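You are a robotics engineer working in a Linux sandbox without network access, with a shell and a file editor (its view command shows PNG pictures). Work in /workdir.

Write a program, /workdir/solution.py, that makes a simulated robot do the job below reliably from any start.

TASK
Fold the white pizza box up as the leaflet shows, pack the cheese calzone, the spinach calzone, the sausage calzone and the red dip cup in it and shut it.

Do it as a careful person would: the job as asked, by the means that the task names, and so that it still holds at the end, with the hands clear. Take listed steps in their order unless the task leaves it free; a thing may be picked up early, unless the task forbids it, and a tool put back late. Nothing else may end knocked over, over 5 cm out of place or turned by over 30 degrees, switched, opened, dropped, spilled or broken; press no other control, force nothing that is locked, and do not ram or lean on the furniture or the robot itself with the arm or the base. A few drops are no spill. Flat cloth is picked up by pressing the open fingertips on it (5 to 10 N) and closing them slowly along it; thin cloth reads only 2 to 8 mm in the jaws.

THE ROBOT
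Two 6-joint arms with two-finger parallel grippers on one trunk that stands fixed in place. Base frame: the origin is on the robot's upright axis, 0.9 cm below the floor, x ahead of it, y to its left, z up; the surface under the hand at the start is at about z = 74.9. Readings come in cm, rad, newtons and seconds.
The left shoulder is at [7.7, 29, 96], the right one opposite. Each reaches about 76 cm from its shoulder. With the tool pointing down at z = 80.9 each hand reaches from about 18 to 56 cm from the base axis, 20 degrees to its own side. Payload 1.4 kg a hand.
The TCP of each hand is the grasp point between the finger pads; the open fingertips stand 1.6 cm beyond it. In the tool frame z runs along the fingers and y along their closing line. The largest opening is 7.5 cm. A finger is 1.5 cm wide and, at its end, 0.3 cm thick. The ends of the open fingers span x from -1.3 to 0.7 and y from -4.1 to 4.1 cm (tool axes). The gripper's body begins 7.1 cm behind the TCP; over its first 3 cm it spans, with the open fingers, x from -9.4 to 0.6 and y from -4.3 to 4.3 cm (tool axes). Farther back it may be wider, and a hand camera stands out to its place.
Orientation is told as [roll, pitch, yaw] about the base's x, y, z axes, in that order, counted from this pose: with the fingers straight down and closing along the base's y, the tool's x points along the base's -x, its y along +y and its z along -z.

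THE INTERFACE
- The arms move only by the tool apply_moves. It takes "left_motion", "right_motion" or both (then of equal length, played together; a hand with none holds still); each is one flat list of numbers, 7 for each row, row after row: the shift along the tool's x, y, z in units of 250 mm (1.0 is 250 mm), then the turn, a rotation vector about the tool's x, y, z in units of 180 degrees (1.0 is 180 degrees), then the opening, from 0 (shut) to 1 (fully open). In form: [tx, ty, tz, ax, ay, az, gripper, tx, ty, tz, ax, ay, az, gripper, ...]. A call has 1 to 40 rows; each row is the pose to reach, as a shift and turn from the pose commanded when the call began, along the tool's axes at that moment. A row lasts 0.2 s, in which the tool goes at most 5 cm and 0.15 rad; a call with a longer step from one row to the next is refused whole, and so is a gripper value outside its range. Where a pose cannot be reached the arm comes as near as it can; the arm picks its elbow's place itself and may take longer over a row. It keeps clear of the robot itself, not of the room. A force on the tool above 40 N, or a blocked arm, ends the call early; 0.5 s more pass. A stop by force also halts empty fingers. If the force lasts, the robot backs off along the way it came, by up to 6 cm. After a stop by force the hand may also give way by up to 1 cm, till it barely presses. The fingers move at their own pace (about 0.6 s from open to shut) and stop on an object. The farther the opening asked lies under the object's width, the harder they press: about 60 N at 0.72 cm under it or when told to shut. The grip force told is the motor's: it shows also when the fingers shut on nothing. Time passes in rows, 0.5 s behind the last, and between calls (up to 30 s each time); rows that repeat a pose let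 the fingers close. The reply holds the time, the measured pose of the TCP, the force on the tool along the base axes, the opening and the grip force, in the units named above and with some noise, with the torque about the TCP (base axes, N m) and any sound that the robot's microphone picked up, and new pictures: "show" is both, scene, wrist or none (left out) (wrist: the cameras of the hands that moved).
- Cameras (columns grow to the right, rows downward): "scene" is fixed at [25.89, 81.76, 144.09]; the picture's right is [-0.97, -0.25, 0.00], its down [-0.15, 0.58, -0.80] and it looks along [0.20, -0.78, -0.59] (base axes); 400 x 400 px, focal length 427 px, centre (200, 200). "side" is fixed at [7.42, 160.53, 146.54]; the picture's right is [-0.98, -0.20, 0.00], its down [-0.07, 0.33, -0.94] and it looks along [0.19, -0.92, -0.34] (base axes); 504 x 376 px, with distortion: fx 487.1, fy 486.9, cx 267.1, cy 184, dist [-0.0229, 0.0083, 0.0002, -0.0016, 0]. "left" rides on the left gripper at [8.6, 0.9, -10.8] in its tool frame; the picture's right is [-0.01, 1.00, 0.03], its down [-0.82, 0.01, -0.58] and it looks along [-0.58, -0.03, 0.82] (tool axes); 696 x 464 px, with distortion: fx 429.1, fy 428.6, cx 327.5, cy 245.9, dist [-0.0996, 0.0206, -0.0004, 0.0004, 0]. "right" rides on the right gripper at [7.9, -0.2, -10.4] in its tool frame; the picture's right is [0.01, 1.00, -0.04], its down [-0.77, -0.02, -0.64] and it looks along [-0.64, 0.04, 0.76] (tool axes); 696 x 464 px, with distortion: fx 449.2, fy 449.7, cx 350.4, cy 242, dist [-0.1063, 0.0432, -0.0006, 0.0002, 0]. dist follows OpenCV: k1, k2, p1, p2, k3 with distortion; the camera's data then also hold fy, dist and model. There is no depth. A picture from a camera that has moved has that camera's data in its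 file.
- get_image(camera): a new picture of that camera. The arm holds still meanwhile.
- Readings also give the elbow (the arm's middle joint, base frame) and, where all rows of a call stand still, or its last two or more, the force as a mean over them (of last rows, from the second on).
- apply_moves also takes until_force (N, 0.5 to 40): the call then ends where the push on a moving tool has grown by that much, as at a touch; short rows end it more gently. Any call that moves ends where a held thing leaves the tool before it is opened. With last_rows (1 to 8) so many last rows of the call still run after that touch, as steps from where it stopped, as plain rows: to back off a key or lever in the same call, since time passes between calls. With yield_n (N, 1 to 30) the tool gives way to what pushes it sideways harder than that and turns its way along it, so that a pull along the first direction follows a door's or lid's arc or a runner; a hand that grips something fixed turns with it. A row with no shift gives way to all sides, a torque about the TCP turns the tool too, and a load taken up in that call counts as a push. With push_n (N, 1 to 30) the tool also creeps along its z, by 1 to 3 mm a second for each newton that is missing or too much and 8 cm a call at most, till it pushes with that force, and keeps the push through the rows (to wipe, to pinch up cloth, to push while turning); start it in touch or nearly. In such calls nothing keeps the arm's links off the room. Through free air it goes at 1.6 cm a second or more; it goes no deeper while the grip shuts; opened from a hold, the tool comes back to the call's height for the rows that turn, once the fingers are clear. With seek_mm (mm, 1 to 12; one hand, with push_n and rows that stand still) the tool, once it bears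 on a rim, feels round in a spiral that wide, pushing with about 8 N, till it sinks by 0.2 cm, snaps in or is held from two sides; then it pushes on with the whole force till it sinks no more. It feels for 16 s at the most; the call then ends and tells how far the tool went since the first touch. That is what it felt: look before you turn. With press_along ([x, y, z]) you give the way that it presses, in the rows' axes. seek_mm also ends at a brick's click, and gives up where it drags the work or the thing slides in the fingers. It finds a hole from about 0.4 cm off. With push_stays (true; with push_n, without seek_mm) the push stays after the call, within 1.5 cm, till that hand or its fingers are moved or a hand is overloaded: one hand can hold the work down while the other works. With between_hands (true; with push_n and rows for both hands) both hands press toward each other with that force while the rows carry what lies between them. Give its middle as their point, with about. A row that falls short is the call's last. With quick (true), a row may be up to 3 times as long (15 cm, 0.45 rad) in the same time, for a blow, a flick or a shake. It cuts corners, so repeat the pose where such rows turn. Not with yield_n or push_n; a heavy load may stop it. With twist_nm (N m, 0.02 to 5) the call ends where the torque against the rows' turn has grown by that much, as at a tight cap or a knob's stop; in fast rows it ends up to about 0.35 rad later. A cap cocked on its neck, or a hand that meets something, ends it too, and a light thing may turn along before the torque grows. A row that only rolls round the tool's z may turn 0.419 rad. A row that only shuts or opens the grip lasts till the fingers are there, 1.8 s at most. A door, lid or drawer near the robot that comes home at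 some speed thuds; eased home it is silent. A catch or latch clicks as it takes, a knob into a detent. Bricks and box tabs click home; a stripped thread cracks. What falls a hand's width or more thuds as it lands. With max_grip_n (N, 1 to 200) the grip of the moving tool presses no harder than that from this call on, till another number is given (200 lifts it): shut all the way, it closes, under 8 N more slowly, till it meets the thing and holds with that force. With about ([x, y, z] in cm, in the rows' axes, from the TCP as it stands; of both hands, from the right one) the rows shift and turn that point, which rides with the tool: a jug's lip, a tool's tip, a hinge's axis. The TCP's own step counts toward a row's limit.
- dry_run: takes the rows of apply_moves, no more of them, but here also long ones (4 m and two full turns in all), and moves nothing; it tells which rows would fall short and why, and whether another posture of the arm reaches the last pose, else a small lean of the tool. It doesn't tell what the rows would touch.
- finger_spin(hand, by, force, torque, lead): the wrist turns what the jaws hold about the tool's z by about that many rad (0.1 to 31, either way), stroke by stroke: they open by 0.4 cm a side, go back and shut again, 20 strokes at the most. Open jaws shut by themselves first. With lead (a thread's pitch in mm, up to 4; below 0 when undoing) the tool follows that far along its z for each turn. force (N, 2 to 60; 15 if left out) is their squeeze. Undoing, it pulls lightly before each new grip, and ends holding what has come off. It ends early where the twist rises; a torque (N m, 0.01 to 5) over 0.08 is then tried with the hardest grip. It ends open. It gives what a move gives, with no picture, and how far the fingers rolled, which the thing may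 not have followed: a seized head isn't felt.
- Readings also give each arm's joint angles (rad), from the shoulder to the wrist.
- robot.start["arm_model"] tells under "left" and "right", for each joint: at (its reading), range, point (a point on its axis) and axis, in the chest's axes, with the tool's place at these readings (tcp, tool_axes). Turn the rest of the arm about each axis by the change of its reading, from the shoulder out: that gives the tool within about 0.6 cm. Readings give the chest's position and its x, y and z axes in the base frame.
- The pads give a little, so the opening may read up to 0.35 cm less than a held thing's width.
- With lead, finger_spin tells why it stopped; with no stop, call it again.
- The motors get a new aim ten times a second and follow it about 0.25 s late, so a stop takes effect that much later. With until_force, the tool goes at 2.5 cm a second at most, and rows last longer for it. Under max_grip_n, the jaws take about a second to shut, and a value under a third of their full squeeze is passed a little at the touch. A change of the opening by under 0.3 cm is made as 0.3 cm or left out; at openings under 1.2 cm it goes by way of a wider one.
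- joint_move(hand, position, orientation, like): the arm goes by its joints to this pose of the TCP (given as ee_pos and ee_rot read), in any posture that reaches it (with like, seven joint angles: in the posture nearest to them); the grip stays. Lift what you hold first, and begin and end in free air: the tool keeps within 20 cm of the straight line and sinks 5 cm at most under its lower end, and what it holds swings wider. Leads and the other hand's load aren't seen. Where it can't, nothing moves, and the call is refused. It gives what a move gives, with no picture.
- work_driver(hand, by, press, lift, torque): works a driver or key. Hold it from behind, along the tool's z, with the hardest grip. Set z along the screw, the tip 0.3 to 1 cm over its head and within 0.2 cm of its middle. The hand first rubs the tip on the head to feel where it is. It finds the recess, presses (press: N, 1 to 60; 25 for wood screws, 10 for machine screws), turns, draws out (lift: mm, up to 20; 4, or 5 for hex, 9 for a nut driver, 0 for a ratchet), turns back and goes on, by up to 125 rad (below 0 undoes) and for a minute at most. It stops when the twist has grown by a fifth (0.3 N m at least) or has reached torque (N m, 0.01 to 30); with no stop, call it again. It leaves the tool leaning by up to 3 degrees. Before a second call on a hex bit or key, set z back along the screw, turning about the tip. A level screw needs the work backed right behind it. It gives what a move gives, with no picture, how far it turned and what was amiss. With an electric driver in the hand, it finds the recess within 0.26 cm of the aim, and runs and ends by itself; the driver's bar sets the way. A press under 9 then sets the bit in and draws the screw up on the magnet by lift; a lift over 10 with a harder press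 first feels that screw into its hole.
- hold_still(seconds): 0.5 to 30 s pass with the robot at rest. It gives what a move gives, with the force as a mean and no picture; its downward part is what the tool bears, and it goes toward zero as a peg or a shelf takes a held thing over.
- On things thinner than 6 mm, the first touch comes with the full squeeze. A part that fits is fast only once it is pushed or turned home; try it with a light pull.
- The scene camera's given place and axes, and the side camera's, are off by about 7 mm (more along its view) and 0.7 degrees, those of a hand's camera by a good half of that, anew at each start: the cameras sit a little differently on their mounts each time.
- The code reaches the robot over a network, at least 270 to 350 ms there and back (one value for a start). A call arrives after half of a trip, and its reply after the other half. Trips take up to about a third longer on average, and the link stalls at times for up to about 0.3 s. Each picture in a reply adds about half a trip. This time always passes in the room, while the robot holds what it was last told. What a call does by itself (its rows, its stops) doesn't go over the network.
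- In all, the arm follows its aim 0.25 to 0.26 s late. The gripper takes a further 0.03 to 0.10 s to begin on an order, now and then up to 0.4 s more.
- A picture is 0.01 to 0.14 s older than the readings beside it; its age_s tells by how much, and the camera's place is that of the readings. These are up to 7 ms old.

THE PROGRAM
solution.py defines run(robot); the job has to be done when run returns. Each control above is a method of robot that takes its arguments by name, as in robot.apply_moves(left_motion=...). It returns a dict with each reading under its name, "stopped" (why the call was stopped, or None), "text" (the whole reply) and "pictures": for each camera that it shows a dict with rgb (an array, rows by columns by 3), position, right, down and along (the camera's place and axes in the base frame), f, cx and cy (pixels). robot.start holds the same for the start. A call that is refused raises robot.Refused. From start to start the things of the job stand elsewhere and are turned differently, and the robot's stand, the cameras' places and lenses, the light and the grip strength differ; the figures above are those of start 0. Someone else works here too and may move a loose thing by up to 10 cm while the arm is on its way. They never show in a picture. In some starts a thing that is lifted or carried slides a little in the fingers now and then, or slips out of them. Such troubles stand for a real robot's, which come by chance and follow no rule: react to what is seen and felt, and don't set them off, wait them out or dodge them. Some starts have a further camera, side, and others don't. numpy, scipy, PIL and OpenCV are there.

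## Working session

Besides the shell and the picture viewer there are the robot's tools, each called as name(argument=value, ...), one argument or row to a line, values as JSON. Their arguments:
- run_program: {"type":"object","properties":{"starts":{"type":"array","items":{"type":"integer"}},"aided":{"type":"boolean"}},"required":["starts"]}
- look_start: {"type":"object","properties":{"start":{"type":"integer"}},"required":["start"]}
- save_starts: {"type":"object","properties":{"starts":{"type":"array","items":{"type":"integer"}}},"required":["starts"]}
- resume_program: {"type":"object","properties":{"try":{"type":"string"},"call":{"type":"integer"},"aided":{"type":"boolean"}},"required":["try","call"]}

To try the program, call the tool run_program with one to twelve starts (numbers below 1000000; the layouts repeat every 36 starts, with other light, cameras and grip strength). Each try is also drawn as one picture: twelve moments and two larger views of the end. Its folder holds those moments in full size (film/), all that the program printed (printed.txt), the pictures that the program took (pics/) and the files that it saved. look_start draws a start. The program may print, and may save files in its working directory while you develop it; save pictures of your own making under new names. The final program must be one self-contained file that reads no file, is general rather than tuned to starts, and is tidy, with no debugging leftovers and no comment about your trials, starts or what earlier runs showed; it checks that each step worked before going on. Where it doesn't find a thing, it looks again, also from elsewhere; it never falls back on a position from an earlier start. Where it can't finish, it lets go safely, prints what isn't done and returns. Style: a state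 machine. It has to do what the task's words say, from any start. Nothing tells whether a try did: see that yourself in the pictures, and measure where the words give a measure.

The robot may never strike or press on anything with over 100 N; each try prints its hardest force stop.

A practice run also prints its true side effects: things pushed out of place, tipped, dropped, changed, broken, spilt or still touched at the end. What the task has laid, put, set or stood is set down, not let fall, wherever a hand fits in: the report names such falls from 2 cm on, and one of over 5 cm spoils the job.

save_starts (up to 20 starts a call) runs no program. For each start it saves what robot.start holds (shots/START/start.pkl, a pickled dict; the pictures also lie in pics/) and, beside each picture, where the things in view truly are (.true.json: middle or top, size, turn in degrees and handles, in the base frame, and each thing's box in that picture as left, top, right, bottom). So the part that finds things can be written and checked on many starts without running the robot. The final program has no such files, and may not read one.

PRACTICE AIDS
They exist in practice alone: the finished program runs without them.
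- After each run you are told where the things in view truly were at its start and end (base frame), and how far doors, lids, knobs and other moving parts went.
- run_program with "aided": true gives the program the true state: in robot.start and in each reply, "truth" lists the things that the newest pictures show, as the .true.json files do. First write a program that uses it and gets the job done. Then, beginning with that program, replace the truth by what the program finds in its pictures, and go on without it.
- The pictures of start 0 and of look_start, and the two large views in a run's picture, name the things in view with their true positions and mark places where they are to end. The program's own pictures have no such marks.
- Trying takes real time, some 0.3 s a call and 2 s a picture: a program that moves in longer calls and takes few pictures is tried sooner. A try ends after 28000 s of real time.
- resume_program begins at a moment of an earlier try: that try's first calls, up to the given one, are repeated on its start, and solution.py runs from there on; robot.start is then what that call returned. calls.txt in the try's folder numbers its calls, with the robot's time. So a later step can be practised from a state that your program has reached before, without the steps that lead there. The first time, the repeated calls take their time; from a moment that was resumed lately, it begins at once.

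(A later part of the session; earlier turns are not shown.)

```bash
cd /workdir; cat dev/pack.py
```

```text
# Places in the box (x, y, turn). At each, the inner finger comes down beside the end of the one before it.
SLOTS = [(-3.1, -5.0, 0), (5.1, -3.1, 90), (3.1, 5.5, 180), (-5.1, 3.3, 270)]


@functools.cache
def grasps(kind):
    """Poses of the hand in the frame of a piece of food, with their costs."""
    if kind == "cup":
        choices = itertools.product(range(0, 360, 20), [0], range(-45, 41, 5), (0, -5, 5), [0])
    else:
        choices = itertools.product((0, 180), (0, -7, 7, -14, 14), range(-45, 41, 5), (0, -5, 5), (0, -1.2, 1.2))
    out, hand = {}, hand_spheres(7.5)
    for turn, skew, tilt, cant, along in choices:
        R = rz((turn + skew) * DEG) @ rot(X * cant * DEG) @ rot(Y * tilt * DEG) @ DOWN
        low = hand[:, :3] @ R[2] - hand[:, 3]
        if low[hand[:, 2] < -2.5].min() > low.min() + 0.4 and not (skew and along):
            T = frame(R, (along - 0.9 * R[0, 2], -0.9 * R[1, 2], 0.3 - low.min()))
            out[turn, skew, tilt, cant, along] = T, 0.012 * abs(skew) + 0.004 * abs(tilt) + 0.05 * abs(cant) + 0.1 * abs(along)
    return out


def slot_of(cell, food):
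    """The nearest place in the box, and how far off it the food lies."""
    off = np.linalg.norm(np.array(SLOTS)[:, :2] - food.within(cell.B), axis=1)
    return off.argmin(), off.min()


def packed(cell, food):
    """Whether a piece of food lies in the box, clear of where the lid's wings and flap come down."""
    S = moved(inv(cell.B), food.spheres(0))
    return (np.abs(S[:, :2] - (0, 0.3)).max(1) + S[:, 3]).max() < 9.4


def slot_targets(cell, food):
    """The free places in the box, as (cost, pose in the box frame)."""
    taken = {slot_of(cell, f)[0] for f in cell.food if f is not food and cell.in_box(f)}
    if food.kind == "cup":
        return [(0, level(*slot, CARD / 2) @ level(-2, 0, turn))
                for k, slot in enumerate(SLOTS) if k not in taken for turn in range(0, 360, 30)]
    return [((0.1 + 0.15 * flipped) * ((k + 1) % 4 not in taken), level(*slot, CARD / 2) @ level(0, 0, 180 * flipped))
            for k, slot in enumerate(SLOTS) if k not in taken for flipped in (0, 1)]


def relay_targets(cell, cost):
    """Places on the open lid and on the base, where food can be taken up again with another grasp or by the other hand."""
    free = [21, 25] * (not any(map(cell.on_lid, cell.food))) + [3] * (not any(map(cell.on_blank, cell.food)))
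    return [(cost + 0.001 * abs(turn % 180 - 90), level(0, y, turn, CARD / 2)) for y in free for turn in range(0, 360, 30)]


def awkward(cell, P):
    """The cost of food lying at these places, too far from the shoulders or too near them."""
    reach = np.min([np.linalg.norm(P - arm.chain.base[:2], axis=-1) for arm in cell.arms.values()], 0)
    return 0.03 * np.maximum(np.abs(reach - 37) - 7, 0) + 0.04 * np.maximum(29 - P[..., 0], 0)


def aside_targets(cell, food, station):
    """Free places on the table, out of the way of the box as it goes to a station and is worked on there."""
    swept = moved(np.array([between(cell.B, station, t) for t in (0, 0.5, 1)]), outline_spheres({})).reshape(-1, 4)
    others = np.vstack([f.spheres(cell.table) for f in cell.food if f is not food] + [swept[:1]])
    poses = np.array([level(x, y, turn, cell.table) for x in range(24, 64, 3) for y in range(-51, 61, 3)
                      for turn in range(0, 180, 30) if np.hypot(*food.place - (x, y)) < 45])
    S = moved(poses, BODY[food.kind][::2])
    on_blank = Blocks(list(box_blocks(station, {}).values()) + list(box_blocks(cell.B, {}).values())).gap(S)
    free = np.min([on_blank - 2.2, gap_between(S, swept) - 2, gap_between(S, others) - 2.5,
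                   Blocks([cell.leaflet]).gap(S) - 8, cell.inland(S[..., :3]).min(1) - 3], 0)
    cost = 0.04 * np.maximum(8 - on_blank, 0) + awkward(cell, poses[:, :2, 3])
    cost += 0.002 * np.linalg.norm(poses[:, :2, 3] - food.place, axis=1)
    return [(cost[k], inv(cell.B) @ poses[k] @ level(0, 0, turn))
            for k in [k for k in np.argsort(cost) if free[k] > 0][:90] for turn in (0, 180)]


class Carry:
    """Takes a piece of food to the best of some targets, each given as (cost, pose in the box frame)."""

    LOOK = shift(3, 0, -9)
    changes = ()

    def __init__(self, cell, food, targets):
        self.cell, self.food, self.targets = cell, food, targets
        self.tried = cell.tried[food]
        self.score, self.ease, self.choice = -9.0, -9.0, None
        self.plan()

    def plan(self):
        cell, table = self.cell.without(self.food), grasps(self.food.kind)
        source = inv(cell.B) @ self.food.pose(cell.table)
        picks = Ways(table, lambda *key: table[key][1],
                     lambda *key: [source @ T for T in (table[key][0] @ self.LOOK, table[key][0], above(table[key][0], 8))],
                     7.5, margin=-0.5 if cell.in_box(self.food) else 0.3)
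        for arm in cell.arms.values():
            found = {pick.key: pick for pick in picks.rank(cell, arm, cell.B, self.tried) if not pick.blockers}
            self.ease = max([self.ease] + [pick.score for pick in found.values()])
            found = dict(itertools.islice(found.items(), len(self.targets) and 2000 // len(self.targets) + 1))
            puts = found and Ways([(*key, n) for key in found for n in range(len(self.targets))],
                                  lambda *key: 1 - found[key[:-1]].score + self.targets[key[-1]][0],
                                  lambda *key: [above(self.targets[key[-1]][1], z) @ table[key[:-1]][0] for z in (8, 0)],
                                  6, margin=-1).rank(cell, arm, cell.B)
            if puts and puts[0].score > self.score:
                self.score, self.choice = puts[0].score, puts[0]

    def perform(self):
        cell, food, arm = self.cell, self.food, self.choice.arm
        cell.park(arm.other)
        grasp, expected = grasps(food.kind)[self.choice.key[:-1]][0], food.pose(cell.table)
        arm.go(expected @ grasp @ self.LOOK, 7.5, show="wrist")
        food.doubt += 1
        cell.watch()
        if food.kind == "cup":
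            food.yaw = yaw_of(expected)
        distance, angle = apart(food.pose(cell.table), expected)
        if food in cell.food and distance < 2 and angle < 0.2:
            self.tried.append((arm.name, self.choice.key[:-1]))
            self.bring(arm, self.pick(arm, grasp))

    def bring(self, arm, held):
        """Sets the food down at its target or, if the box is no longer there, where it came from."""
        cell, target = self.cell, self.targets[self.choice.key[-1]][1]
        arm.go(cell.B @ above(target, 8) @ held, show="wrist")
        try:
            cell.confirm_box()
        except Fault:
            arm.go(self.food.pose(cell.table + 8) @ held)
            self.put(arm, held, self.food.pose(cell.table + CARD))
            raise
        self.put(arm, held, cell.B @ target)

    def pick(self, arm, grasp):
        """Takes the food low down with a light grip; gives the hand's pose in the food's frame."""
        cell, food = self.cell, self.food
        T = food.pose(cell.table) @ grasp
        arm.line(above(T, 3.2))
        arm.settle(0.2)
        arm.line(above(T, 0.3), step=0.8)
        arm.settle(0.2)
        touch_down(arm, T, TIP)
        floor = lowest(moved(arm.pose(), finger_spheres(7.5))) + 0.1
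        arm.trim *= 0
        arm.line(food.pose(floor) @ grasp)
        arm.send([arm.slack()], 0, 8, max_grip_n=4)
        if not 3.2 < arm.width < 6.3:
            raise Fault(f"the {food.kind} is not between the fingers")
        held = inv(food.pose(floor)) @ arm.pose()
        held[:2, 3] += held[:2, 1] * ((grasp - held)[:2, 3] @ held[:2, 1])
        cell.food.remove(food)
        arm.burden = moved(inv(held), BODY[food.kind])
        arm.line(above(T, 8), step=1)
        return held

    def put(self, arm, held, target):
        cell, food = self.cell, self.food
        arm.line(above(target, 6.8) @ held)
        arm.settle(0.4)
        arm.line(target @ held, step=0.8)
        arm.settle(0.3, 2)
        arm.jaws(min(7.5, arm.width + 1.2), max_grip_n=200, loose=True)
        food.put(arm.pose() @ inv(held))
        cell.food.append(food)
        arm.burden = arm.burden[:0]
        self.tried.clear()
        arm.rise(9, show="wrist")
        cell.study()
        cell.watch()


def strokes(cell, food):
    """The best of the free ways to slide a piece of food, as {(direction, length): cost}."""
    blocks, out = Blocks([cell.leaflet] + cell.without(food).things()), {}
    for turn, length in itertools.product(range(0, 360, 20), (6, 11, 17)):
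        path = food.spheres(cell.table) + np.linspace(0, length, 7)[:, None, None] * np.r_[rz(turn * DEG) @ X, 0]
        gap = np.minimum(blocks.gap(path), cell.inland(path[..., :3]).min(1) - 3)
        gain = awkward(cell, food.place) - awkward(cell, path[-1, :, :2].mean(0))
        if gain > -0.05 and (gap[1:] > min(gap[0] - 0.2, 2)).all():
            out[turn, length] = 0.05 * max(6 - gap[-1], 0) + 0.016 * length - 2 * gain
    return dict(sorted(out.items(), key=lambda item: item[1])[:12])


class Rake:
    """Slides a piece of food that lies where it cannot be grasped, with the shut fingers set down behind it."""

    STANCES = stances((0, 15, 30, 42, 51, 58), 30)
    changes = ()

    def __init__(self, cell, food):
        self.cell, self.food, self.tried = cell, food, cell.tried["Rake", "food"]
        costs, body = strokes(cell, food), food.spheres(0) - (*food.place, 0, 0)
        along = {turn: rz(turn * DEG) @ X for turn, _ in costs}
        rear = {turn: (body[:, 3] - body[:, :3] @ a)[np.abs(body[:, :3] @ cross(Z, a)) < 1.5].max() for turn, a in along.items()}
        # A stroke is made with the tips trailing; the flatter the fingers lie, the more they may rest on the food.
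        keys = [(turn, length, behind, *stance) for turn, length in costs for stance, R in self.STANCES.items()
                for behind, flat in ((1.5, -0.1), (0.3, 0.6), (-0.8, 0.7)) if -R[:, 2] @ along[turn] > flat]

        def poses(turn, length, behind, *stance):
            R, a = self.STANCES[stance], along[turn]
            height = max(0, 2 + (behind + 1.3) * R[2, 2] / max(-R[:, 2] @ a, 0.05))
            T = inv(cell.B) @ placed(R, (*food.place, cell.table + height) - (rear[turn] + behind) * a)
            return [shift(*(s * a + z * Z) @ cell.B[:3, :3]) @ T for s, z in ((0, 4), (0, 0), (length + 1, 0), (length, 6))]

        ways = keys and Ways(keys, lambda turn, length, behind, *_: costs[turn, length] + 0.25 * (1.5 - behind), poses, 0, margin=0.3)
        choices = [c for arm in cell.arms.values() if ways for c in ways.rank(cell.without(food), arm, cell.B, self.tried)]
        self.choice = max((c for c in choices if not c.blockers), key=lambda c: c.score, default=None)

    def perform(self):
        cell, food, arm = self.cell, self.food, self.choice.arm
        (turn, length), start = self.choice.key[:2], np.r_[food.place, cell.table]
        along, (hover, low) = rz(turn * DEG) @ X, cell.B @ self.choice.poses[:2]
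        food.doubt += 1
        cell.watch(view(cell, arm, start, 32))
        if food not in cell.food or np.linalg.norm(food.place - start[:2]) > 1:
            return
        self.tried.append((arm.name, self.choice.key))
        cell.park(arm.other)
        arm.go(hover, 0)
        arm.settle(0.3)
        arm.line(low, step=0.8)
        arm.bear(-2.5 * Z)
        arm.nudge((length + 1) * along, 0.8, push=2 * along - 2 * Z, loose=True)
        arm.rise(6, -along)
        food.put(shift(*length * along) @ food.pose(0))
        cell.watch(view(cell, arm, start + 0.6 * length * along, 38))
```

```bash
cd /workdir; cat dev/job.py
```

```text
def overview(cell, point, distance):
    """Pictures of a point by both hands in turn."""
    return [shot for arm in cell.arms.values() for shot in view(cell, arm, point, distance)]


def look_round(cell, aside=0.0):
    """Pictures of all of the table that the hands can reach."""
    shots = []
    for arm in cell.arms.values():
        for x, y, distance in ((32, 12, 45), (66, 4, 55), (58, 42, 48), (36, 52, 45)):
            shots += view(cell, arm, np.array([x + aside / 2, (y + aside) * SIDE[arm.name], cell.table]), distance, 7.5)
        cell.park(arm)
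    return shots + [cell.snap("scene")]


def calibrate(cell, arm, shots):
    """Learns the errors of an arm, its camera and its fingers from views of the blank with the hand turned all ways."""
    shots = [s for s in shots if s.camera == arm.name]
    cell.park(arm.other)
    for k, (height, turns) in enumerate(((15, (0, 180)), (11, (90, 270)), (12, (45, 135, 225, 315)),
                                         (5, (0, 180)), (5, (90, 270)))):
        choice = Ways(itertools.product((0, 15), turns, (-8, 12, 20) if k < 3 else (0, 5)),
                      lambda tilt, turn, y: 0.01 * tilt + 0.01 * abs(y - 3),
                      lambda tilt, turn, y: [placed(rot(Y * -tilt * DEG) @ rz(turn * DEG) @ DOWN, np.array([0, y, height]))],
                      7.5).best(cell, arm)
        if choice:
            arm.go(cell.B @ choice.poses[0], 7.5, show="wrist")
            shots += cell.fresh
            cell.confirm_box()
        offset = tool_offset(shots) if k >= 2 else None
        if offset is not None:
            arm.offset = offset
            return


def release(cell, arm):
    """Sets down or lets go what the hand holds and lifts it clear; each move is made as far as it will go."""
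    with contextlib.suppress(Fault):
        if len(arm.burden) and arm.width > 3:
            arm.nudge(-Z * (lowest(moved(arm.pose(), arm.burden)) - cell.table - CARD), 0.8, loose=True)
        arm.bear((0, 0, 0), rows=2)
    arm.burden = arm.burden[:0]
    with contextlib.suppress(Fault):
        arm.jaws(min(7.5, arm.width + 1.5 * (arm.width > 0.08)), max_grip_n=200, loose=True)
    away = unit((arm.pose() - arm.other.pose())[:3, 3] * (1, 1, 0))
    for aside in (0 * away, 3 * away, 3 * X, 3 * Y * SIDE[arm.name]):
        height = lowest(arm.spheres()) - cell.table
        if height < 8:
            with contextlib.suppress(Fault):
                arm.rise(10 - height, aside)


def release_both(cell):
    """Frees the hands, the upper one first, as the lower one may be holding the blank in place."""
    arms = sorted(cell.arms.values(), key=lambda arm: -arm.pose()[2, 3])
    for arm in arms:
        release(cell, arm)
    for arm in arms:
        with contextlib.suppress(cell.robot.Refused):
            arm.resync()


def easiest(steps):
    """The step that is done best where the box lies, and its plan."""
    return max(((step, step.plan(step.cell.B)) for step in steps), key=lambda pair: pair[1].score, default=(None, NO_PLAN))


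class State(enum.Enum):
    SURVEY = "find the box"
    SIDES = "fold the sides up"
    EARS = "fold the ears in"
    FRONT = "roll the front wall over the ears"
    FLAPS = "fold the lid's wings and flap"
    PACK = "pack the food"
    SHUT = "shut the lid"
    CHECK = "check the shut box"
    FIND_FOOD = "look for the food"
    RECOVER = "let go and look again"
    GIVE_UP = "give up"
    DONE = "done"


class Job:
    """The state machine. A visit to a state does one piece of what the measured box still lacks."""

    STAGES = list(State)[:8]
    VISITS = {State.SURVEY: 4, State.SIDES: 28, State.EARS: 28, State.FRONT: 10, State.FLAPS: 32, State.PACK: 28,
              State.SHUT: 16, State.CHECK: 5, State.FIND_FOOD: 12, State.RECOVER: 40, State.GIVE_UP: 1}
    # How far each panel is bent so that it springs back to about upright, and the least angle that will do.
    BENDS = {"side": (164, 80), "front ear": (148, 70), "back ear": (165, 84), "wing": (180, 83), "flap": (160, 68)}

    def __init__(self, robot):
        self.cell = Cell(robot)
        self.first = self.cell.fresh
        self.state = self.stage = State.SURVEY
        self.visits = collections.Counter()
        self.step, self.moves, self.trouble = None, [], "it did not work in several tries"

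    def run(self):
        while self.state is not State.DONE:
            self.state = self.visit(self.state)

    def visit(self, state):
        self.visits[state] += 1
        if state in self.STAGES:
            self.stage, self.step = state, None
        if self.visits[state] > self.VISITS[state]:
            return State.GIVE_UP
        try:
            return getattr(self, state.name.lower())()
        except (Fault, self.cell.robot.Refused) as fault:
            self.trouble = str(fault)
            return State.RECOVER

    def survey(self):
        cell = self.cell
        shots = look_round(cell, 4 * (self.visits[State.SURVEY] - 1))
        middle = sorted(shots[:-1], key=lambda s: abs(s.on_level(s.size / 2, cell.table)[0, 1]))[:4]
        cell.find_box(shots[-1:] + middle + self.first, 26, 180)
        blank = [(T, low - 0.8, high + 0.8) for T, low, high in box_blocks(cell.B, cell.ang).values()]
        shots, self.first = self.first + shots, []
        for arm in (None, *cell.arms.values()):
            if arm:
                calibrate(cell, arm, shots)
            for shot in shots:
                cell.box.place(shot)
            *cell.edges, foot = find_edges([Map(shot, cell.table, blank) for shot in shots], cell.B[:2, 3])
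            cell.leaflet = (above(foot, cell.table), (0, -22, 0), (20, 22, 27))
        cell.watch(shots)
        return State.SIDES

    def find_food(self):
        self.cell.watch(look_round(self.cell, (0, 7, -7)[self.visits[State.FIND_FOOD] % 3]))
        return self.stage

    def lacking(self, *kinds):
        """The next step for each panel of these kinds that does not stand yet."""
        cell, steps = self.cell, []
        for name in PANELS:
            kind = name.rstrip("+-")
            if kind not in kinds:
                continue
            bend = Ear if "ear" in kind else Sweep
            (top, least), tries = self.BENDS[kind], min(len(cell.tried[bend.__name__, name]), 3)
            if cell.ang[name] < 8 and bend is Sweep:
                steps.append(Pinch(cell, name))
            elif cell.ang[name] < least - 3 * max(tries - 1, 0):
                steps.append(bend(cell, name, min(top + 4 * tries, max(top + 4, 172))))
        return steps

    def advance(self, steps):
        """Does the easiest of the steps, or the next thing that brings the box to a place where it can be done."""
        cell = self.cell
        if cell.food_missing():
            return State.FIND_FOOD
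        step, plan = easiest(steps)
        station, blockers = best_station(cell, step, plan, 0.2 + 0.15 * len(self.moves))
        strays = list(filter(cell.on_lid if self.stage is State.SHUT else cell.on_blank, cell.food))
        if strays + blockers:
            return self.clear((strays + blockers)[0], station)
        if station is not cell.B:
            step, plan = easiest([Move(cell, wall, station) for wall in handles(cell)])
            if not plan.work:
                step, plan = easiest([Drag(cell, station)])
            if not plan.work:
                raise Fault("the box cannot be moved")
        self.step, self.moves = step, self.moves + [step.name] if isinstance(step, (Move, Drag)) else []
        step.perform(plan)
        return self.stage

    def clear(self, food, station):
        """Takes a piece of food out of the way; if there is no place for it, the work goes round it."""
        cell = self.cell
        carries = [Carry(cell, food, targets) for targets in (aside_targets(cell, food, station), relay_targets(cell, 0.8))]
        food.toll += 0.05
        if carries[0].ease < 0.2 and Rake(cell, food).choice or any(carry.choice for carry in carries):
            return self.carry(carries)
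        food.toll += 1
        return self.stage

    def carry(self, carries):
        self.step = max(carries, key=lambda carry: carry.score)
        if self.step.ease < 0.2:
            rake = Rake(self.cell, self.step.food)
            if rake.choice and not (self.step.choice and len(rake.tried) > 5):
                self.step = rake
        if not self.step.choice:
            raise Fault(f"a {self.step.food.kind} is out of reach")
        self.step.perform()
        return self.stage

    def sides(self):
        steps = self.lacking("side")
        return self.advance(steps) if steps else State.EARS

    def leaning_sides(self, low, high):
        """The steps that stand the sides up whose angles lie beyond these bounds."""
        cell = self.cell
        return [Move(cell, name, cell.B) for name in handles(cell) if not low < cell.ang[name] < high and name not in self.moves]

    def ears(self):
        # The inner wall's edge is lifted first: afterwards the ears would be in the hand's way.
        if apply(unfold(self.cell.ang)["inner"], (0, -21.9, 0))[2] < 0.75:
            return self.advance([Pinch(self.cell, "inner")])
        steps = self.lacking("front ear", "back ear")
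        # The ears of a side that leans inward would jam on the base.
        return self.advance(self.leaning_sides(72, 91.5) or steps) if steps else State.FRONT

    def front(self):
        cell = self.cell
        if cell.box.latched:
            return State.FLAPS if cell.clicks >= 2 or len(cell.tried["Latch", "front"]) > 1 else self.advance([Latch(cell)])
        # The ears of a side that leans outward stand too high for the inner wall.
        return self.advance(self.leaning_sides(83, 100) or [Roll(cell)])

    def flaps(self):
        steps = self.lacking("wing") or self.lacking("flap")
        return self.advance(steps) if steps else State.PACK

    def pack(self):
        cell = self.cell
        if cell.food_missing():
            return State.FIND_FOOD
        loose = [food for food in cell.food if not packed(cell, food)]
        if not loose:
            return State.SHUT
        carries = [Carry(cell, food, slot_targets(cell, food)) for food in loose]
        if max(carry.score for carry in carries) < 0.3:
            carries += [Carry(cell, food, relay_targets(cell, 0.3)) for food in loose]
        return self.carry(carries)

    def shut(self):
        cell = self.cell
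        if cell.ang["lid"] > 84:
            return State.CHECK
        lifted = lid_slope(cell) > 4 or len(cell.tried["LiftLid", "lid"]) > 2 * len(cell.tried["ShutLid", "lid"]) + (lid_slope(cell) < 1)
        return self.advance([ShutLid(cell) if lifted else LiftLid(cell)])

    def check(self):
        cell = self.cell
        cell.box.loosen(1, 2)
        cell.inspect(overview(cell, apply(cell.B, (0, -5, 5)), 36), ["lid"])
        cell.park(*cell.arms.values())
        return State.DONE if cell.ang["lid"] > 84 else State.SHUT

    def recover(self):
        cell = self.cell
        release_both(cell)
        if self.stage is not State.SURVEY:
            shots = overview(cell, apply(cell.B, (0, 5, 0)), 44)
            cell.park(*cell.arms.values())
            scene = cell.snap("scene")
            cell.find_box([scene] + shots, 15, 45)
            cell.inspect(shots, self.step.changes if self.step else [])
            cell.watch([scene] + shots)
        return self.stage

    def give_up(self):
        try:
            release_both(self.cell)
            self.cell.park(*self.cell.arms.values())
        except (Fault, self.cell.robot.Refused) as fault:
            print(f"The hands could not be drawn clear: {fault}")
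        left = ", ".join(stage.value for stage in self.STAGES[self.STAGES.index(self.stage):])
        print(f"Not done: {left}. Last trouble: {self.trouble}.")
        return State.DONE


def run(robot):
    Job(robot).run()
```

```bash
cd /workdir; cat dev/arm.py
```

```text
class Fault(Exception):
    """A step did not go as planned."""


class Arm:
    """Moves one arm. Poses are true ones; the motors' friction and the reading's error are allowed for."""

    DEAD = np.array([0.0055, 0.0055, 0.0035, 0.018, 0.017, 0.013])
    SAG = np.array([0, 0.004, 0.0025, 0.001, 0, 0])
    STIFF = np.array([80.0, 80, 80, 15, 10, 10])
    # How far (cm) the fingertips stay behind their reading for each newton that they push with.
    GIVE = 0.045

    def __init__(self, cell, name):
        self.cell, self.name = cell, name
        self.chain = Chain(name, cell.robot.start["arm_model"][name])
        self.err = Errors(self.chain)
        self.offset = np.eye(4)
        self.trim = np.zeros((2, 6))
        self.burden = np.zeros((0, 4))
        self.update(cell.robot.start)
        self.grip = self.width / 7.5
        self.restart()

    def restart(self):
        self.cmd, self.goal, self.cancelled = self.read.copy(), self.q.copy(), None
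        self.way, self.load = np.zeros(6), np.zeros(6)

    def resync(self):
        """In free air, commands the present pose outright, as it is not sure where a failed move left the command."""
        T = self.read
        self.cell.call("joint_move", hand=self.name, position=T[:3, 3].tolist(), orientation=rpy_of(T).tolist(),
                       like=self.chain.reading(self.q).tolist())
        self.restart()
        self.cmd = T

    def cancel(self):
        """A stop cancels the commands of both arms; the aim of a push is kept in mind."""
        self.cancelled, self.cmd = self.cmd if self.load.any() else None, self.read.copy()

    def resumed(self, count):
        """A motion of so many rows that takes a cancelled push up again."""
        if self.cancelled is None:
            return {}
        return self.motion([between(self.cmd, self.cancelled, min((k + 1) / 4, 1)) for k in range(count)], [self.grip] * count)

    def accept(self):
        """Takes the place where the arm has got to as its goal."""
        self.goal = self.q.copy()

    def update(self, reply):
        if self.name + "_ee_pos" in reply:
            self.read = pose_of(reply[self.name + "_ee_pos"], reply[self.name + "_ee_rot"])
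            self.q = self.chain.ik(self.read)[0]
            self.width = reply[self.name + "_grip_width"]
            self.squeeze = reply[self.name + "_gripper_force"]
            self.force = np.array(reply[self.name + "_contact_force"])

    @property
    def other(self):
        return self.cell.arms["left" if self.name == "right" else "right"]

    def pose(self):
        return self.err.true(self.read) @ self.offset

    def target(self):
        return self.err.true(self.chain.fk(self.goal)) @ self.offset

    def reading(self, T):
        """What is read when the tool truly stands at T."""
        return self.err.read(T @ inv(self.offset))

    def solve(self, readings):
        """Joint angles for poses as they are read."""
        Q, room = self.chain.ik(readings)
        if room.min() < min(self.chain.ik(self.read)[1], 0) - 0.06:
            raise Fault(f"{self.name} arm: the pose is out of its range")
        return np.clip(Q, self.chain.low + 0.02, self.chain.high - 0.02)

    def spheres(self):
        return arm_spheres(self.chain, self.chain.ik(self.pose())[0], self.width)

    def aims(self, Q, push=(0, 0, 0), spot=TIP):
        """Poses to command for these joint angles, so that the tool's spot pushes with that force."""
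        out, before = [], self.load
        for k, q in enumerate(Q):
            way = np.clip(self.way + (q - self.goal) / 0.003, -1, 1)
            full = np.r_[push, cross(self.chain.fk(q)[:3, :3] @ spot, push)]
            load = before + (full - before) * min(1, (k + 1) / min(len(Q), 3))
            # The motors take up their friction over several rows, or the force read jumps.
            n = int(np.abs(way - self.way)[:3].max() / (0.6 if np.linalg.norm(push) > 10 else 1.1)) + 1
            for t in np.arange(1, n + 1) / n:
                p, w, f = (a + t * (b - a) for a, b in ((self.goal, q), (self.way, way), (self.load, load)))
                J = self.chain.jacobian(p)
                friction = w * (self.DEAD + 0.00055 * np.abs(J[2])) + ((1 - w) * self.trim[0] + (1 + w) * self.trim[1]) / 2
                out.append(self.chain.fk(p + friction - self.SAG + J.T @ f / 100 / self.STIFF))
            self.goal, self.way, self.load = q, way, load
        return out

    def join(self, aims):
        """Fills in aims where a step would be too long for one row."""
        out = []
        for A, B in zip([self.cmd] + aims, aims):
            d, a = apart(A, B)
            n = int(max(d / 4.8, a / 0.145)) + 1
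            out += [between(A, B, (i + 1) / n) for i in range(n)]
        return out

    def motion(self, aims, grips):
        """The rows through these aims, which from now on count as commanded."""
        rows = [(*D[:3, 3] / 25, *rotvec(D[:3, :3]) / np.pi, grip) for D, grip in zip(inv(self.cmd) @ aims, grips)]
        self.cmd, self.grip, self.cancelled = aims[-1], rows[-1][-1], None
        return {self.name + "_motion": np.ravel(rows).tolist()}

    def send(self, aims, width=None, hold=1, loose=False, **options):
        """Plays the aims. The opening goes to width (cm), or through a list of widths.

        A loose move goes on where the fingers lose what is between them.
        """
        hold = hold if self.other.cancelled is None else max(hold, 4 - len(aims))
        aims = self.join(aims + [aims[-1] if aims else self.cmd] * hold)
        grips = np.atleast_1d(self.grip if width is None else np.divide(width, 7.5))
        grips = np.interp(np.arange(len(aims)), np.linspace(0, max(len(aims) - hold - 1, 1), len(grips)), grips)
        show = options.pop("show", "none")
        for k in range(0, len(aims), 40):
            passed = [self.cmd] + aims[k:k + 40]
            reply = self.cell.call("apply_moves", **self.motion(passed[1:], grips[k:]), **self.other.resumed(len(passed) - 1),
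                                   show=show if k + 40 >= len(aims) else "none", **options)
            if reply["stopped"]:
                self.cancel()
                self.other.cancel()
                if "held thing left" in reply["stopped"] and (loose or self.other.name + " hand" in reply["stopped"]):
                    done = min(k + int(re.search(r"row (\d+)", reply["stopped"])[1]), len(aims) - 1)
                    return self.send(aims[done:], grips[done:] * 7.5, 0, loose, show=show)
                self.restart()
                raise Fault(f"{self.name} arm: {reply['stopped']}")
            short = re.search(r"out of reach.*row (\d+): (.*?); short by ([\d.]+)", reply["text"])
            if short:
                A, B = passed[int(short[1]) - 1:][:2]
                self.cmd = between(B, A, min(1, float(short[3]) / (apart(A, B)[0] + 1e-6)))
                self.accept()
                raise Fault(f"{self.name} arm: {short[2]}")
        return reply

    def line(self, poses, step=1.5, turn=0.1, push=(0, 0, 0), spot=TIP, **options):
        """Straight lines through the poses."""
        path, A = [], self.chain.fk(self.goal)
        for T in np.reshape(poses, (-1, 4, 4)):
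            B = self.reading(T)
            d, a = apart(A, B)
            n = int(max(d / step, a / turn) - 1e-6) + 1
            path += [between(A, B, (i + 1) / n) for i in range(n)]
            A = B
        return self.send(self.aims(self.solve(np.array(path)), push, spot), **options)

    def through(self, poses, push, spots, widths=None, **options):
        """Goes on from where it has got to through close poses, each with its own spot and opening."""
        self.accept()
        aims, openings = [], [self.grip * 7.5]
        for k, (T, spot) in enumerate(zip(poses, spots)):
            more = self.aims([self.solve(self.reading(T))], push, spot)
            aims += more
            openings += openings[-1:] * (len(more) - 1) + [widths[k] if widths else openings[-1]]
        return self.send(aims, openings[1:], loose=True, **options)

    def nudge(self, way, step=1.5, **options):
        """A straight move from where the hand has got to."""
        self.accept()
        return self.line(shift(*way) @ self.pose(), step, **options)

    def bear(self, push, spot=TIP, rows=3, **options):
        """Pushes, where the hand has got to, with this force."""
        self.accept()
        return self.send(self.aims([self.goal] * rows, push, spot), loose=True, **options)

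    def rise(self, height, aside=(0, 0, 0), **options):
        """Ends any push and lifts the hand, toward the shoulder as far as its reach demands."""
        self.accept()
        T = self.pose()
        home = unit((self.chain.base - T[:3, 3]) * (1, 1, 0))
        ends = [shift(*(height * Z + aside + back * home)) @ T for back in (0, 1, 2, -1, 4, -3)]
        end = max(ends, key=lambda E: min(self.chain.ik(self.reading(E))[1], 0))
        return self.line([T] * (1 + self.load.any()) + [end], loose=True, **options)

    def jaws(self, width, rows=3, **options):
        return self.send([], width, rows, **options)

    def slack(self):
        """The aim that takes the strain off the joints, so that the hand does not creep on."""
        self.goal, self.way, self.load = self.q.copy(), np.zeros(6), np.zeros(6)
        return self.chain.fk(self.goal - self.SAG)

    def adapt(self, rate):
        """Learns each joint's friction, in the way that it last went, from how far it stayed short."""
        short = np.clip(self.goal - self.q, -0.02, 0.02) * (np.abs(self.way) > 0.9)
        self.trim[(self.way > 0).astype(int), range(6)] += rate * short

    def settle(self, within=0.15, tries=3):
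        """In free air, takes out what the arm has stayed short of its goal."""
        for _ in range(tries):
            d, a = apart(self.read, self.chain.fk(self.goal))
            if d < within and a < 0.025:
                break
            self.adapt(0.7)
            short = self.goal - self.q
            self.way = np.where(np.abs(short) > 0.003, np.sign(short), self.way)
            self.send(self.aims([self.goal]))

    def go(self, T, width=None, **options):
        """Goes to a pose through free air."""
        end = self.solve(self.reading(T))
        gap = self.cell.gauge(self, max(self.width, width or 0))
        self.trim *= 0.5
        Q = [q for a, b in self.route(self.goal, end, gap) for q in self.steps(a, b, 3.4, 0.115)]
        return self.send(self.aims(Q), width, **options)

    def steps(self, a, b, step, turn):
        T = self.chain.fk(np.linspace(a, b, 5))
        d, w = np.max([apart(A, B) for A, B in zip(T, T[1:])], 0) * 4
        return np.linspace(a, b, int(max(d / step, w / turn)) + 2)[1:]

    def route(self, start, end, gap):
        """Legs in joint space that keep clear of everything; the ends may lie closer than the rest."""
        ends = [(self.chain.fk(q), min(gap(q) - 0.3, 2.5)) for q in (start, end)]

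        def clear(a, b):
            Q = self.steps(a, b, 1.5, 0.08)
            P = self.chain.fk(Q)[:, :3, 3]
            need = np.min([g + 0.2 * np.linalg.norm(P - T[:3, 3], axis=1) for T, g in ends], 0)
            return (gap(Q) > np.minimum(need, 2.5)).all()

        def raised(q, T):
            ways = [T @ shift(0, 0, -back) for back in (0, 4)]
            Q, room = self.chain.ik(np.array([shift(0, 0, up) @ A for up in (5, 10) for A in ways]))
            return [p for p in Q[room > 0.05] if clear(q, p)]

        if clear(start, end):
            return [(start, end)]
        trees = [[[q]] + [[q, p] for p in raised(q, T)] for q, (T, _) in zip((start, end), ends)]
        for a in trees[0]:
            for b in trees[1]:
                if clear(a[-1], b[-1]):
                    return list(zip(a + b[::-1], (a + b[::-1])[1:]))
        rng = np.random.default_rng(0)
        for k in range(1500):
            target = np.clip(start + (end - start) * rng.random() + rng.normal(0, 0.6, 6),
                             self.chain.low + 0.1, self.chain.high - 0.1)
            joined = []
            for tree in trees[::1 if k % 2 else -1]:
                near = min(tree, key=lambda p: np.linalg.norm(p[-1] - target))
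                if not joined:
                    target = near[-1] + (target - near[-1]) * min(1, 0.7 / np.linalg.norm(target - near[-1]))
                if self.chain.ik(self.chain.fk(target))[1] < 0.05 or not clear(near[-1], target):
                    break
                tree.append(near + [target])
                joined.append(tree)
            if len(joined) == 2:
                nodes, legs = trees[0][-1] + trees[1][-1][-2::-1], []
                while len(nodes) > 1:
                    far = next(j for j in range(len(nodes) - 1, 0, -1) if j == 1 or clear(nodes[0], nodes[j]))
                    legs.append((nodes[0], nodes[far]))
                    nodes = nodes[far:]
                return legs
        raise Fault(f"{self.name} arm: no free way")
```

```bash
cd /workdir; cat dev/cell.py; sed -n 1,147p dev/things.py
```

```text
class Cell:
    """The robot and what it knows of the things before it."""

    def __init__(self, robot):
        self.robot = robot
        self.arms = {name: Arm(self, name) for name in SIDE}
        self.box = Belief({"scene": Errors(), **{name: arm.err for name, arm in self.arms.items()}})
        self.food, self.edges, self.clicks = [], [], 0
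        self.tried = collections.defaultdict(list)
        # Until the leaflet has been seen, the hands keep out of all the room where it may stand.
        self.leaflet = (np.eye(4), (50, -50, 0), (100, 50, 101))
        self.take(robot.start)
        self.mounts = {shot.camera: shot.mount for shot in self.fresh}

    @property
    def B(self):
        return self.box.B

    @property
    def ang(self):
        return self.box.angles

    @property
    def table(self):
        return self.B[2, 3] - CARD / 2

    def call(self, control, **arguments):
        return self.take(getattr(self.robot, control)(**arguments))

    def take(self, reply):
        for arm in self.arms.values():
            arm.update(reply)
        self.clicks += str(reply.get("heard")).count("click")
        self.fresh = [self.shot(p, c) for c, p in (reply.get("pictures") or {}).items() if c in self.box.errors]
        return reply

    def shot(self, picture, camera):
        shot = Shot(picture, camera, self.arms[camera].read if camera in SIDE else None)
        self.box.place(shot)
        for name, arm in self.arms.items():
            shot.hide(np.vstack([arm.spheres(), moved(arm.pose(), arm.burden)]), 0.4 if name == camera else 1.0)
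        shot.hide_block(*TRUNK[0])
        return shot

    def snap(self, camera):
        self.call("get_image", camera=camera)
        return self.fresh[0]

    def study(self, shots=None):
        """Learns from the pictures that agree with the box as it is known; tells whether none disagreed."""
        return min(self.box.study(shot)[1] for shot in shots or self.fresh) >= 0

    def weigh(self, shots, T=None, guess=None):
        """The evidence of these pictures, and the sum of their verdicts, for the box lying about at T or for a guess."""
        trial = copy.deepcopy(self.box)
        trial.assume(guess or {})
        if T is not None:
            trial.B = T
            trial.loosen(2, 3)
        return np.sum([trial.study(copy.copy(shot)) for shot in shots], 0)

    def find_box(self, shots, span, turn):
        """Searches one picture after the other for the box, till most of them agree on a place."""
        lids = [{}] + [SHUT, {"back": 10, "lid": 0}] * int(self.ang["back"] > 12)
        trials = [(*self.weigh(shots, self.B, lid), self.B, lid, shots) for lid in lids]
        for k, shot in enumerate(shots):
            if k and max(trials, key=lambda t: t[0])[1] > 0.6 * len(shots):
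                break
            self.box.place(shot)
            order = shots[k:] + shots[:k]
            trials += [(*self.weigh(order, T, lid), T, lid, order)
                       for lid in lids for T in search_box(shot, self.B, {**self.ang, **lid}, span, turn)]
        evidence, _, T, lid, order = max(trials, key=lambda t: t[0])
        if evidence < 50:
            raise Fault("the box is not in sight")
        self.box.assume(lid)
        self.shift_box(T)
        self.study(order)

    def shift_box(self, T):
        """Takes note that the box, with what lies in it, has come to about this pose."""
        for food in filter(self.in_box, self.food):
            food.put(T @ inv(self.B) @ food.pose(0))
        self.box.B = T
        self.box.loosen(2, 3.5)

    def in_box(self, food):
        return np.abs(food.within(self.B)).max() < 10

    def on_lid(self, food):
        return (np.abs(food.within(self.B) - (0, 24)) < (10, 14)).all()

    def on_blank(self, food):
        return self.in_box(food) or self.on_lid(food)

    def confirm_box(self):
        """Makes sure by the fresh pictures that the box still lies where the work was planned."""
        before, shots = self.B, self.fresh
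        if not self.study():
            shots = [self.snap("scene")] + [s for s in shots if s.camera in SIDE]
            others = [T for T in search_box(shots[0], before, self.ang, 12.5, 30) if apart(T, before)[0] > 2]
            if any(self.weigh(shots, T)[0] > self.weigh(shots, before)[0] for T in others):
                raise Fault("the box has moved")
            self.box.loosen(1.5, 3)
            self.study(shots)
        if apart(before, self.B)[0] > 3.5:
            raise Fault("the box has moved")

    def inspect(self, shots, names):
        """Measures these creases anew, and any other whose panel does not show where it should."""
        box, before = self.box, dict(self.ang)
        box.assume()
        for name in NAMES[1:]:
            if name in names or sum(fit["support"][name] for fit in map(box.fit, shots) if fit) < -4:
                options = guesses("front" if box.latched and name in LATCHED else name)
                # A latched front has no angles to adjust, so it cannot gain from stray edges as the others do.
                box.assume(max([{}] + options, key=lambda guess: self.weigh(shots, guess=guess)[0] + 3 * (not guess)
                               + 70 * (guess is LATCHED)))
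        if max((box.study(shot)[1] for shot in shots), default=0) < 1:
            box.assume(before)
            raise Fault("the box does not look as it should")

    def map(self, shot):
        raised = [b for b in box_blocks(self.B, self.ang).values() if b[0][2, 2] < 0.95]
        self.box.place(shot)
        return Map(shot, self.table, raised + [self.leaflet])

    def watch(self, shots=None):
        """Keeps track of the food by these pictures."""
        for view in map(self.map, shots or self.fresh):
            self.food = [f for f in self.food if not view.lacks(f)]
            for new in view.food():
                old = min((f for f in self.food if f.kind == new.kind), key=new.off, default=None)
                if not old or old.off(new) > 2.5 + max(old.doubt, new.doubt):
                    self.food += [new] * bool(self.inland(np.r_[new.place, 0]) > -4)
                    continue
                old.score += new.score
                if new.doubt < old.doubt or old.off(new) > 1 + 2.5 * new.doubt:
                    old.place, old.yaw, old.doubt = new.place, new.yaw, new.doubt
        self.food.sort(key=lambda f: -f.score)
        self.food = [f for kind, n in WANTED.items() for f in [g for g in self.food if g.kind == kind][:n]]

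    def food_missing(self):
        return len(self.food) < sum(WANTED.values())

    def inland(self, P):
        """How far points lie inside the table's edges."""
        return np.min([apply(inv(T), P)[..., 0] for T in self.edges], 0)

    def fixed(self):
        return TRUNK + [self.leaflet]

    def things(self):
        food = [(f.pose(self.table), (-4, -2.5, 0), (4, 2.5, 2.5)) for f in self.food]
        return food + list(box_blocks(self.B, self.ang).values())

    def without(self, food):
        """The cell as it would be without this piece of food."""
        cell = copy.copy(self)
        cell.food = [f for f in self.food if f is not food]
        return cell

    def gauge(self, arm, width):
        """A function that tells how far the arm, at given joint angles, stays from everything."""
        blocks = Blocks(self.fixed() + self.things())
        other = arm.other.spheres()[SPARSE]

        def gap(q):
            S = arm_spheres(arm.chain, q, width)
            own = np.linalg.norm(S[..., -17:-16, :3] - S[..., -15:-3, :3], axis=-1) - S[..., -15:-3, 3] - 2
            laden = np.concatenate([S, moved(arm.chain.fk(q), arm.burden)], -2)
            return np.min([blocks.gap(laden), lowest(laden) - self.table,
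                           gap_between(S[..., SPARSE, :], other) - 2, own.min(-1)], 0)

        return gap

    def park(self, *arms):
        for arm in arms:
            s = SIDE[arm.name]
            T = pose_of([27, 44 * s, 97], [0, -0.15, 0.5 * s])
            if apart(arm.pose(), T)[0] > 3:
                arm.go(T, 7.5)
def _arc(a, b, y, z, end):
    t = np.linspace(0, end, 17)
    return np.c_[a * np.cos(t), y + b * np.sin(t), z + 0 * t]


# For each kind: points that span its coloured part, and the mix of log colours that is 1 on it and 0 on the table.
LOOKS = {"calzone": (np.r_[_arc(5.4, 5.3, -2.6, 0.3, np.pi), _arc(3.6, 2.6, -1.8, 1.8, np.pi)], (1.5, 3.5, -5.0)),
         "cup": (_arc(2.35, 2.35, 0, 2.6, 2 * np.pi), (2.2, -2.2, 0.0))}
BODY = {"calzone": np.array([(x, y, 1.05, 1.05) for y, end, n in ((-1.6, 4.2, 5), (0.1, 3.2, 4), (1.5, 1.0, 2))
                             for x in np.linspace(-end, end, n)]),
        "cup": np.c_[_arc(1.45, 1.45, 0, 1.3, 2 * np.pi)[1::2], [1.35] * 8]}
WANTED = {"calzone": 3, "cup": 1}


class Map:
    """A picture laid out on a level, in squares of 0.3 cm, as far as it shows that level."""

    STEP, LOW = 0.3, np.array([6.0, -66.0])
    GRID = np.stack(np.meshgrid(np.arange(6, 96, STEP), np.arange(-66, 78, STEP)), -1)

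    def __init__(self, shot, z, blocks):
        shot = copy.copy(shot)
        shot.hidden = shot.hidden.copy()
        for block in blocks:
            shot.hide_block(*block)
        self.eye = shot.T[:3, 3] - (0, 0, z)
        uv = shot.project(np.dstack([self.GRID, np.full(self.GRID.shape[:2], z)]))
        steep = np.linalg.norm(self.GRID - self.eye[:2], axis=-1) < 2.0 * self.eye[2]
        self.shown = (shot.inside(uv) & (sample(shot.hidden, uv) < 0.01) & steep).astype(np.float32)
        self.colour = np.log(sample(cv2.GaussianBlur(shot.rgb, (0, 0), 0.8), uv) + np.float32(15))

    def at(self, image, P):
        return sample(image, ((P - self.LOW) / self.STEP).reshape(-1, *P.shape[-2:])).reshape(P.shape[:-1])

    def silhouette(self, points):
        """Points round the outline that a solid shows on the level, and their outward normals."""
        flat = self.eye[:2] + (points - self.eye)[:, :2] * (self.eye[2] / (self.eye[2] - points[:, 2:]))
        hull = cv2.convexHull(flat.astype(np.float32))[:, 0] @ (1, 1j)
        hull = np.r_[hull, hull[0]]
        run = np.r_[0, np.cumsum(np.abs(np.diff(hull)))]
        rim = np.interp(np.linspace(0, run[-1], 40, endpoint=False), run, hull)
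        normal = np.exp(1j * np.angle((np.roll(rim, 1) - np.roll(rim, -1)) * 1j))
        return np.c_[rim.real, rim.imag], np.c_[normal.real, normal.imag]

    def tint(self, kind):
        v = self.colour @ np.float32(LOOKS[kind][1])
        plain = np.median(v[self.shown > 0]) if self.shown.any() else 0
        v = np.where(self.shown > 0, v - plain, 0)
        around = cv2.medianBlur(np.clip(v[::3, ::3] * 60 + 128, 0, 255).astype(np.uint8), 29) / np.float32(60) - 128 / 60
        v = v - cv2.resize(around, v.shape[::-1])
        full = np.maximum(0.7 * cv2.dilate(cv2.blur(v, (3, 3)), np.ones((7, 7))), 0.8)
        return np.clip(1.3 * v / full - 0.3, 0, 1) * self.shown

    def fit(self, kind, tint, place):
        """The piece of food of this kind that best explains the tinted patch near a place."""
        yaw = 0.0
        for reach, step, turn in ((3.6, 0.6, 15), (0.75, 0.25, 4), (0.3, 0.1, 1.5)):
            moves = np.array(list(itertools.product(np.arange(-reach, reach + 0.01, step), repeat=2)))[:, None]
            trials = []
            for a in yaw + turn * DEG * np.array([0] if kind == "cup" else range(24) if reach > 1 else range(-3, 4)):
                rim, normal = self.silhouette(apply(frame(rz(a), (*place, 0)), LOOKS[kind][0]))
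                shown = self.at(self.shown, rim + moves + 0.4 * normal) * self.at(self.shown, rim + moves - 0.4 * normal)
                step_up = sum(w * self.at(tint, rim + moves + d * normal)
                              for d, w in ((-0.7, 0.4), (-0.15, 0.6), (0.45, -0.5), (0.8, -0.5)))
                score = (step_up * shown).sum(1) / (0.8 * shown.sum(1) + 8)
                k = score.argmax()
                trials.append((score[k], shown[k].mean(), a, place + moves[k, 0]))
            score, shown, yaw, place = max(trials, key=lambda t: t[0])
        far = np.linalg.norm(np.r_[place, 0] - self.eye)
        return Food(kind, place, yaw, 0.008 * far ** 2 / self.eye[2] + 1.5 * (1 - shown), score * (shown > 0.55))

    def food(self):
        found = []
        for kind in LOOKS:
            tint = self.tint(kind)
            full = cv2.GaussianBlur(tint, (0, 0), 1.4 / self.STEP)
            for _ in range(8):
                k = np.unravel_index(full.argmax(), full.shape)
                if full[k] < 0.45:
                    break
                found.append(self.fit(kind, tint, self.GRID[k]))
                cv2.circle(full, (int(k[1]), int(k[0])), int(4.5 / self.STEP), 0, -1)
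        found = sorted((f for f in found if f.score > 0.6), key=lambda f: -f.score)
        return [f for k, f in enumerate(found) if all(f.off(g) > 3.5 for g in found[:k])]

    def lacks(self, food):
        """Whether the picture shows that this piece of food is no longer there."""
        rim, normal = self.silhouette(apply(food.pose(0), LOOKS[food.kind][0]))
        return self.at(self.shown, rim).mean() > 0.9 and self.at(self.tint(food.kind), rim - 1.2 * normal).mean() < 0.35


class Food:
    def __init__(self, kind, place, yaw, doubt, score):
        self.kind, self.place, self.yaw, self.doubt, self.score = kind, place, yaw, doubt, score
        # What it costs a plan that this piece has to be taken out of the way.
        self.toll = 0.12

    def off(self, other):
        return np.linalg.norm(self.place - other.place)

    def pose(self, z):
        return frame(rz(self.yaw), (*self.place, z))

    def within(self, T):
        return apply(inv(T), np.r_[self.place, 0])[:2]

    def spheres(self, z):
        return moved(self.pose(z), BODY[self.kind])

    def put(self, T):
        self.place, self.yaw, self.doubt = T[:2, 3], yaw_of(T), 1.0


def find_edges(maps, middle):
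    """Frames (x inward) on the table's near edge, on its left edge and on the middle of the leaflet's foot."""
    rise, edge, count = 0, 0, 1
    for m in maps:
        shown = cv2.erode(m.shown, np.ones((7, 7)))
        smooth = cv2.GaussianBlur(m.colour, (0, 0), 1.2)
        g = cv2.Sobel(smooth, cv2.CV_32F, 1, 0) + 1j * cv2.Sobel(smooth, cv2.CV_32F, 0, 1)
        light = g.mean(-1)
        doubled = light ** 2 + 8 * ((g - light[..., None]) ** 2).sum(-1)
        rise = rise + shown * light / (np.abs(light) + 0.5)
        edge = edge + shown * doubled / (np.abs(doubled) + 0.06)
        count = count + shown
    turns, depth, along = np.arange(-36, 36.1, 0.75) * DEG, np.arange(-42, 62, 0.3), np.arange(-66, 66, 0.6)

    def scan(field, order, a):
        """The field's part across lines of this direction, by depth beyond the middle and place along them."""
        P = (middle @ (1, 1j) + np.exp(1j * a) * (depth[:, None] + 1j * along))
        image = np.pad((field / count * np.exp(-1j * order * a)).real[1:-1, 1:-1], 1).astype(np.float32)
        return maps[0].at(image, np.stack([P.real, P.imag], -1))

    def best(scores, angles):
        a, d, s = np.unravel_index(np.argmax(scores), np.shape(scores))
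        return frame(rz(angles[a]), (*middle, 0)) @ shift(depth[d], along[s] * (np.shape(scores)[2] > 1), 0)

    nears = np.array([scan(edge, 2, a).sum(1) * (depth < -6) for a in turns])
    lefts = np.array([scan(edge, 2, a + np.pi / 2).sum(1) * (depth > 18) for a in turns])
    k = (nears.max(1) + lefts.max(1)).argmax()
    # A near edge that does not show clearly lies under the robot's trunk.
    square, hidden = turns[k], 22 * (np.abs(depth + middle[0] - 14) < 0.3)
    near = best(np.maximum(nears[k], hidden)[None, :, None], [square])
    left = best(lefts[k][None, :, None], [square + np.pi / 2])
    turns, behind = square + turns[np.abs(turns) < 0.28], np.outer((depth > 12) & (depth < 42), np.abs(along) < 27)
    foot = best([cv2.blur(scan(rise, 1, a), (70, 1)) * behind for a in turns], turns)
    return near, left @ frame(rz(np.pi)), foot
```

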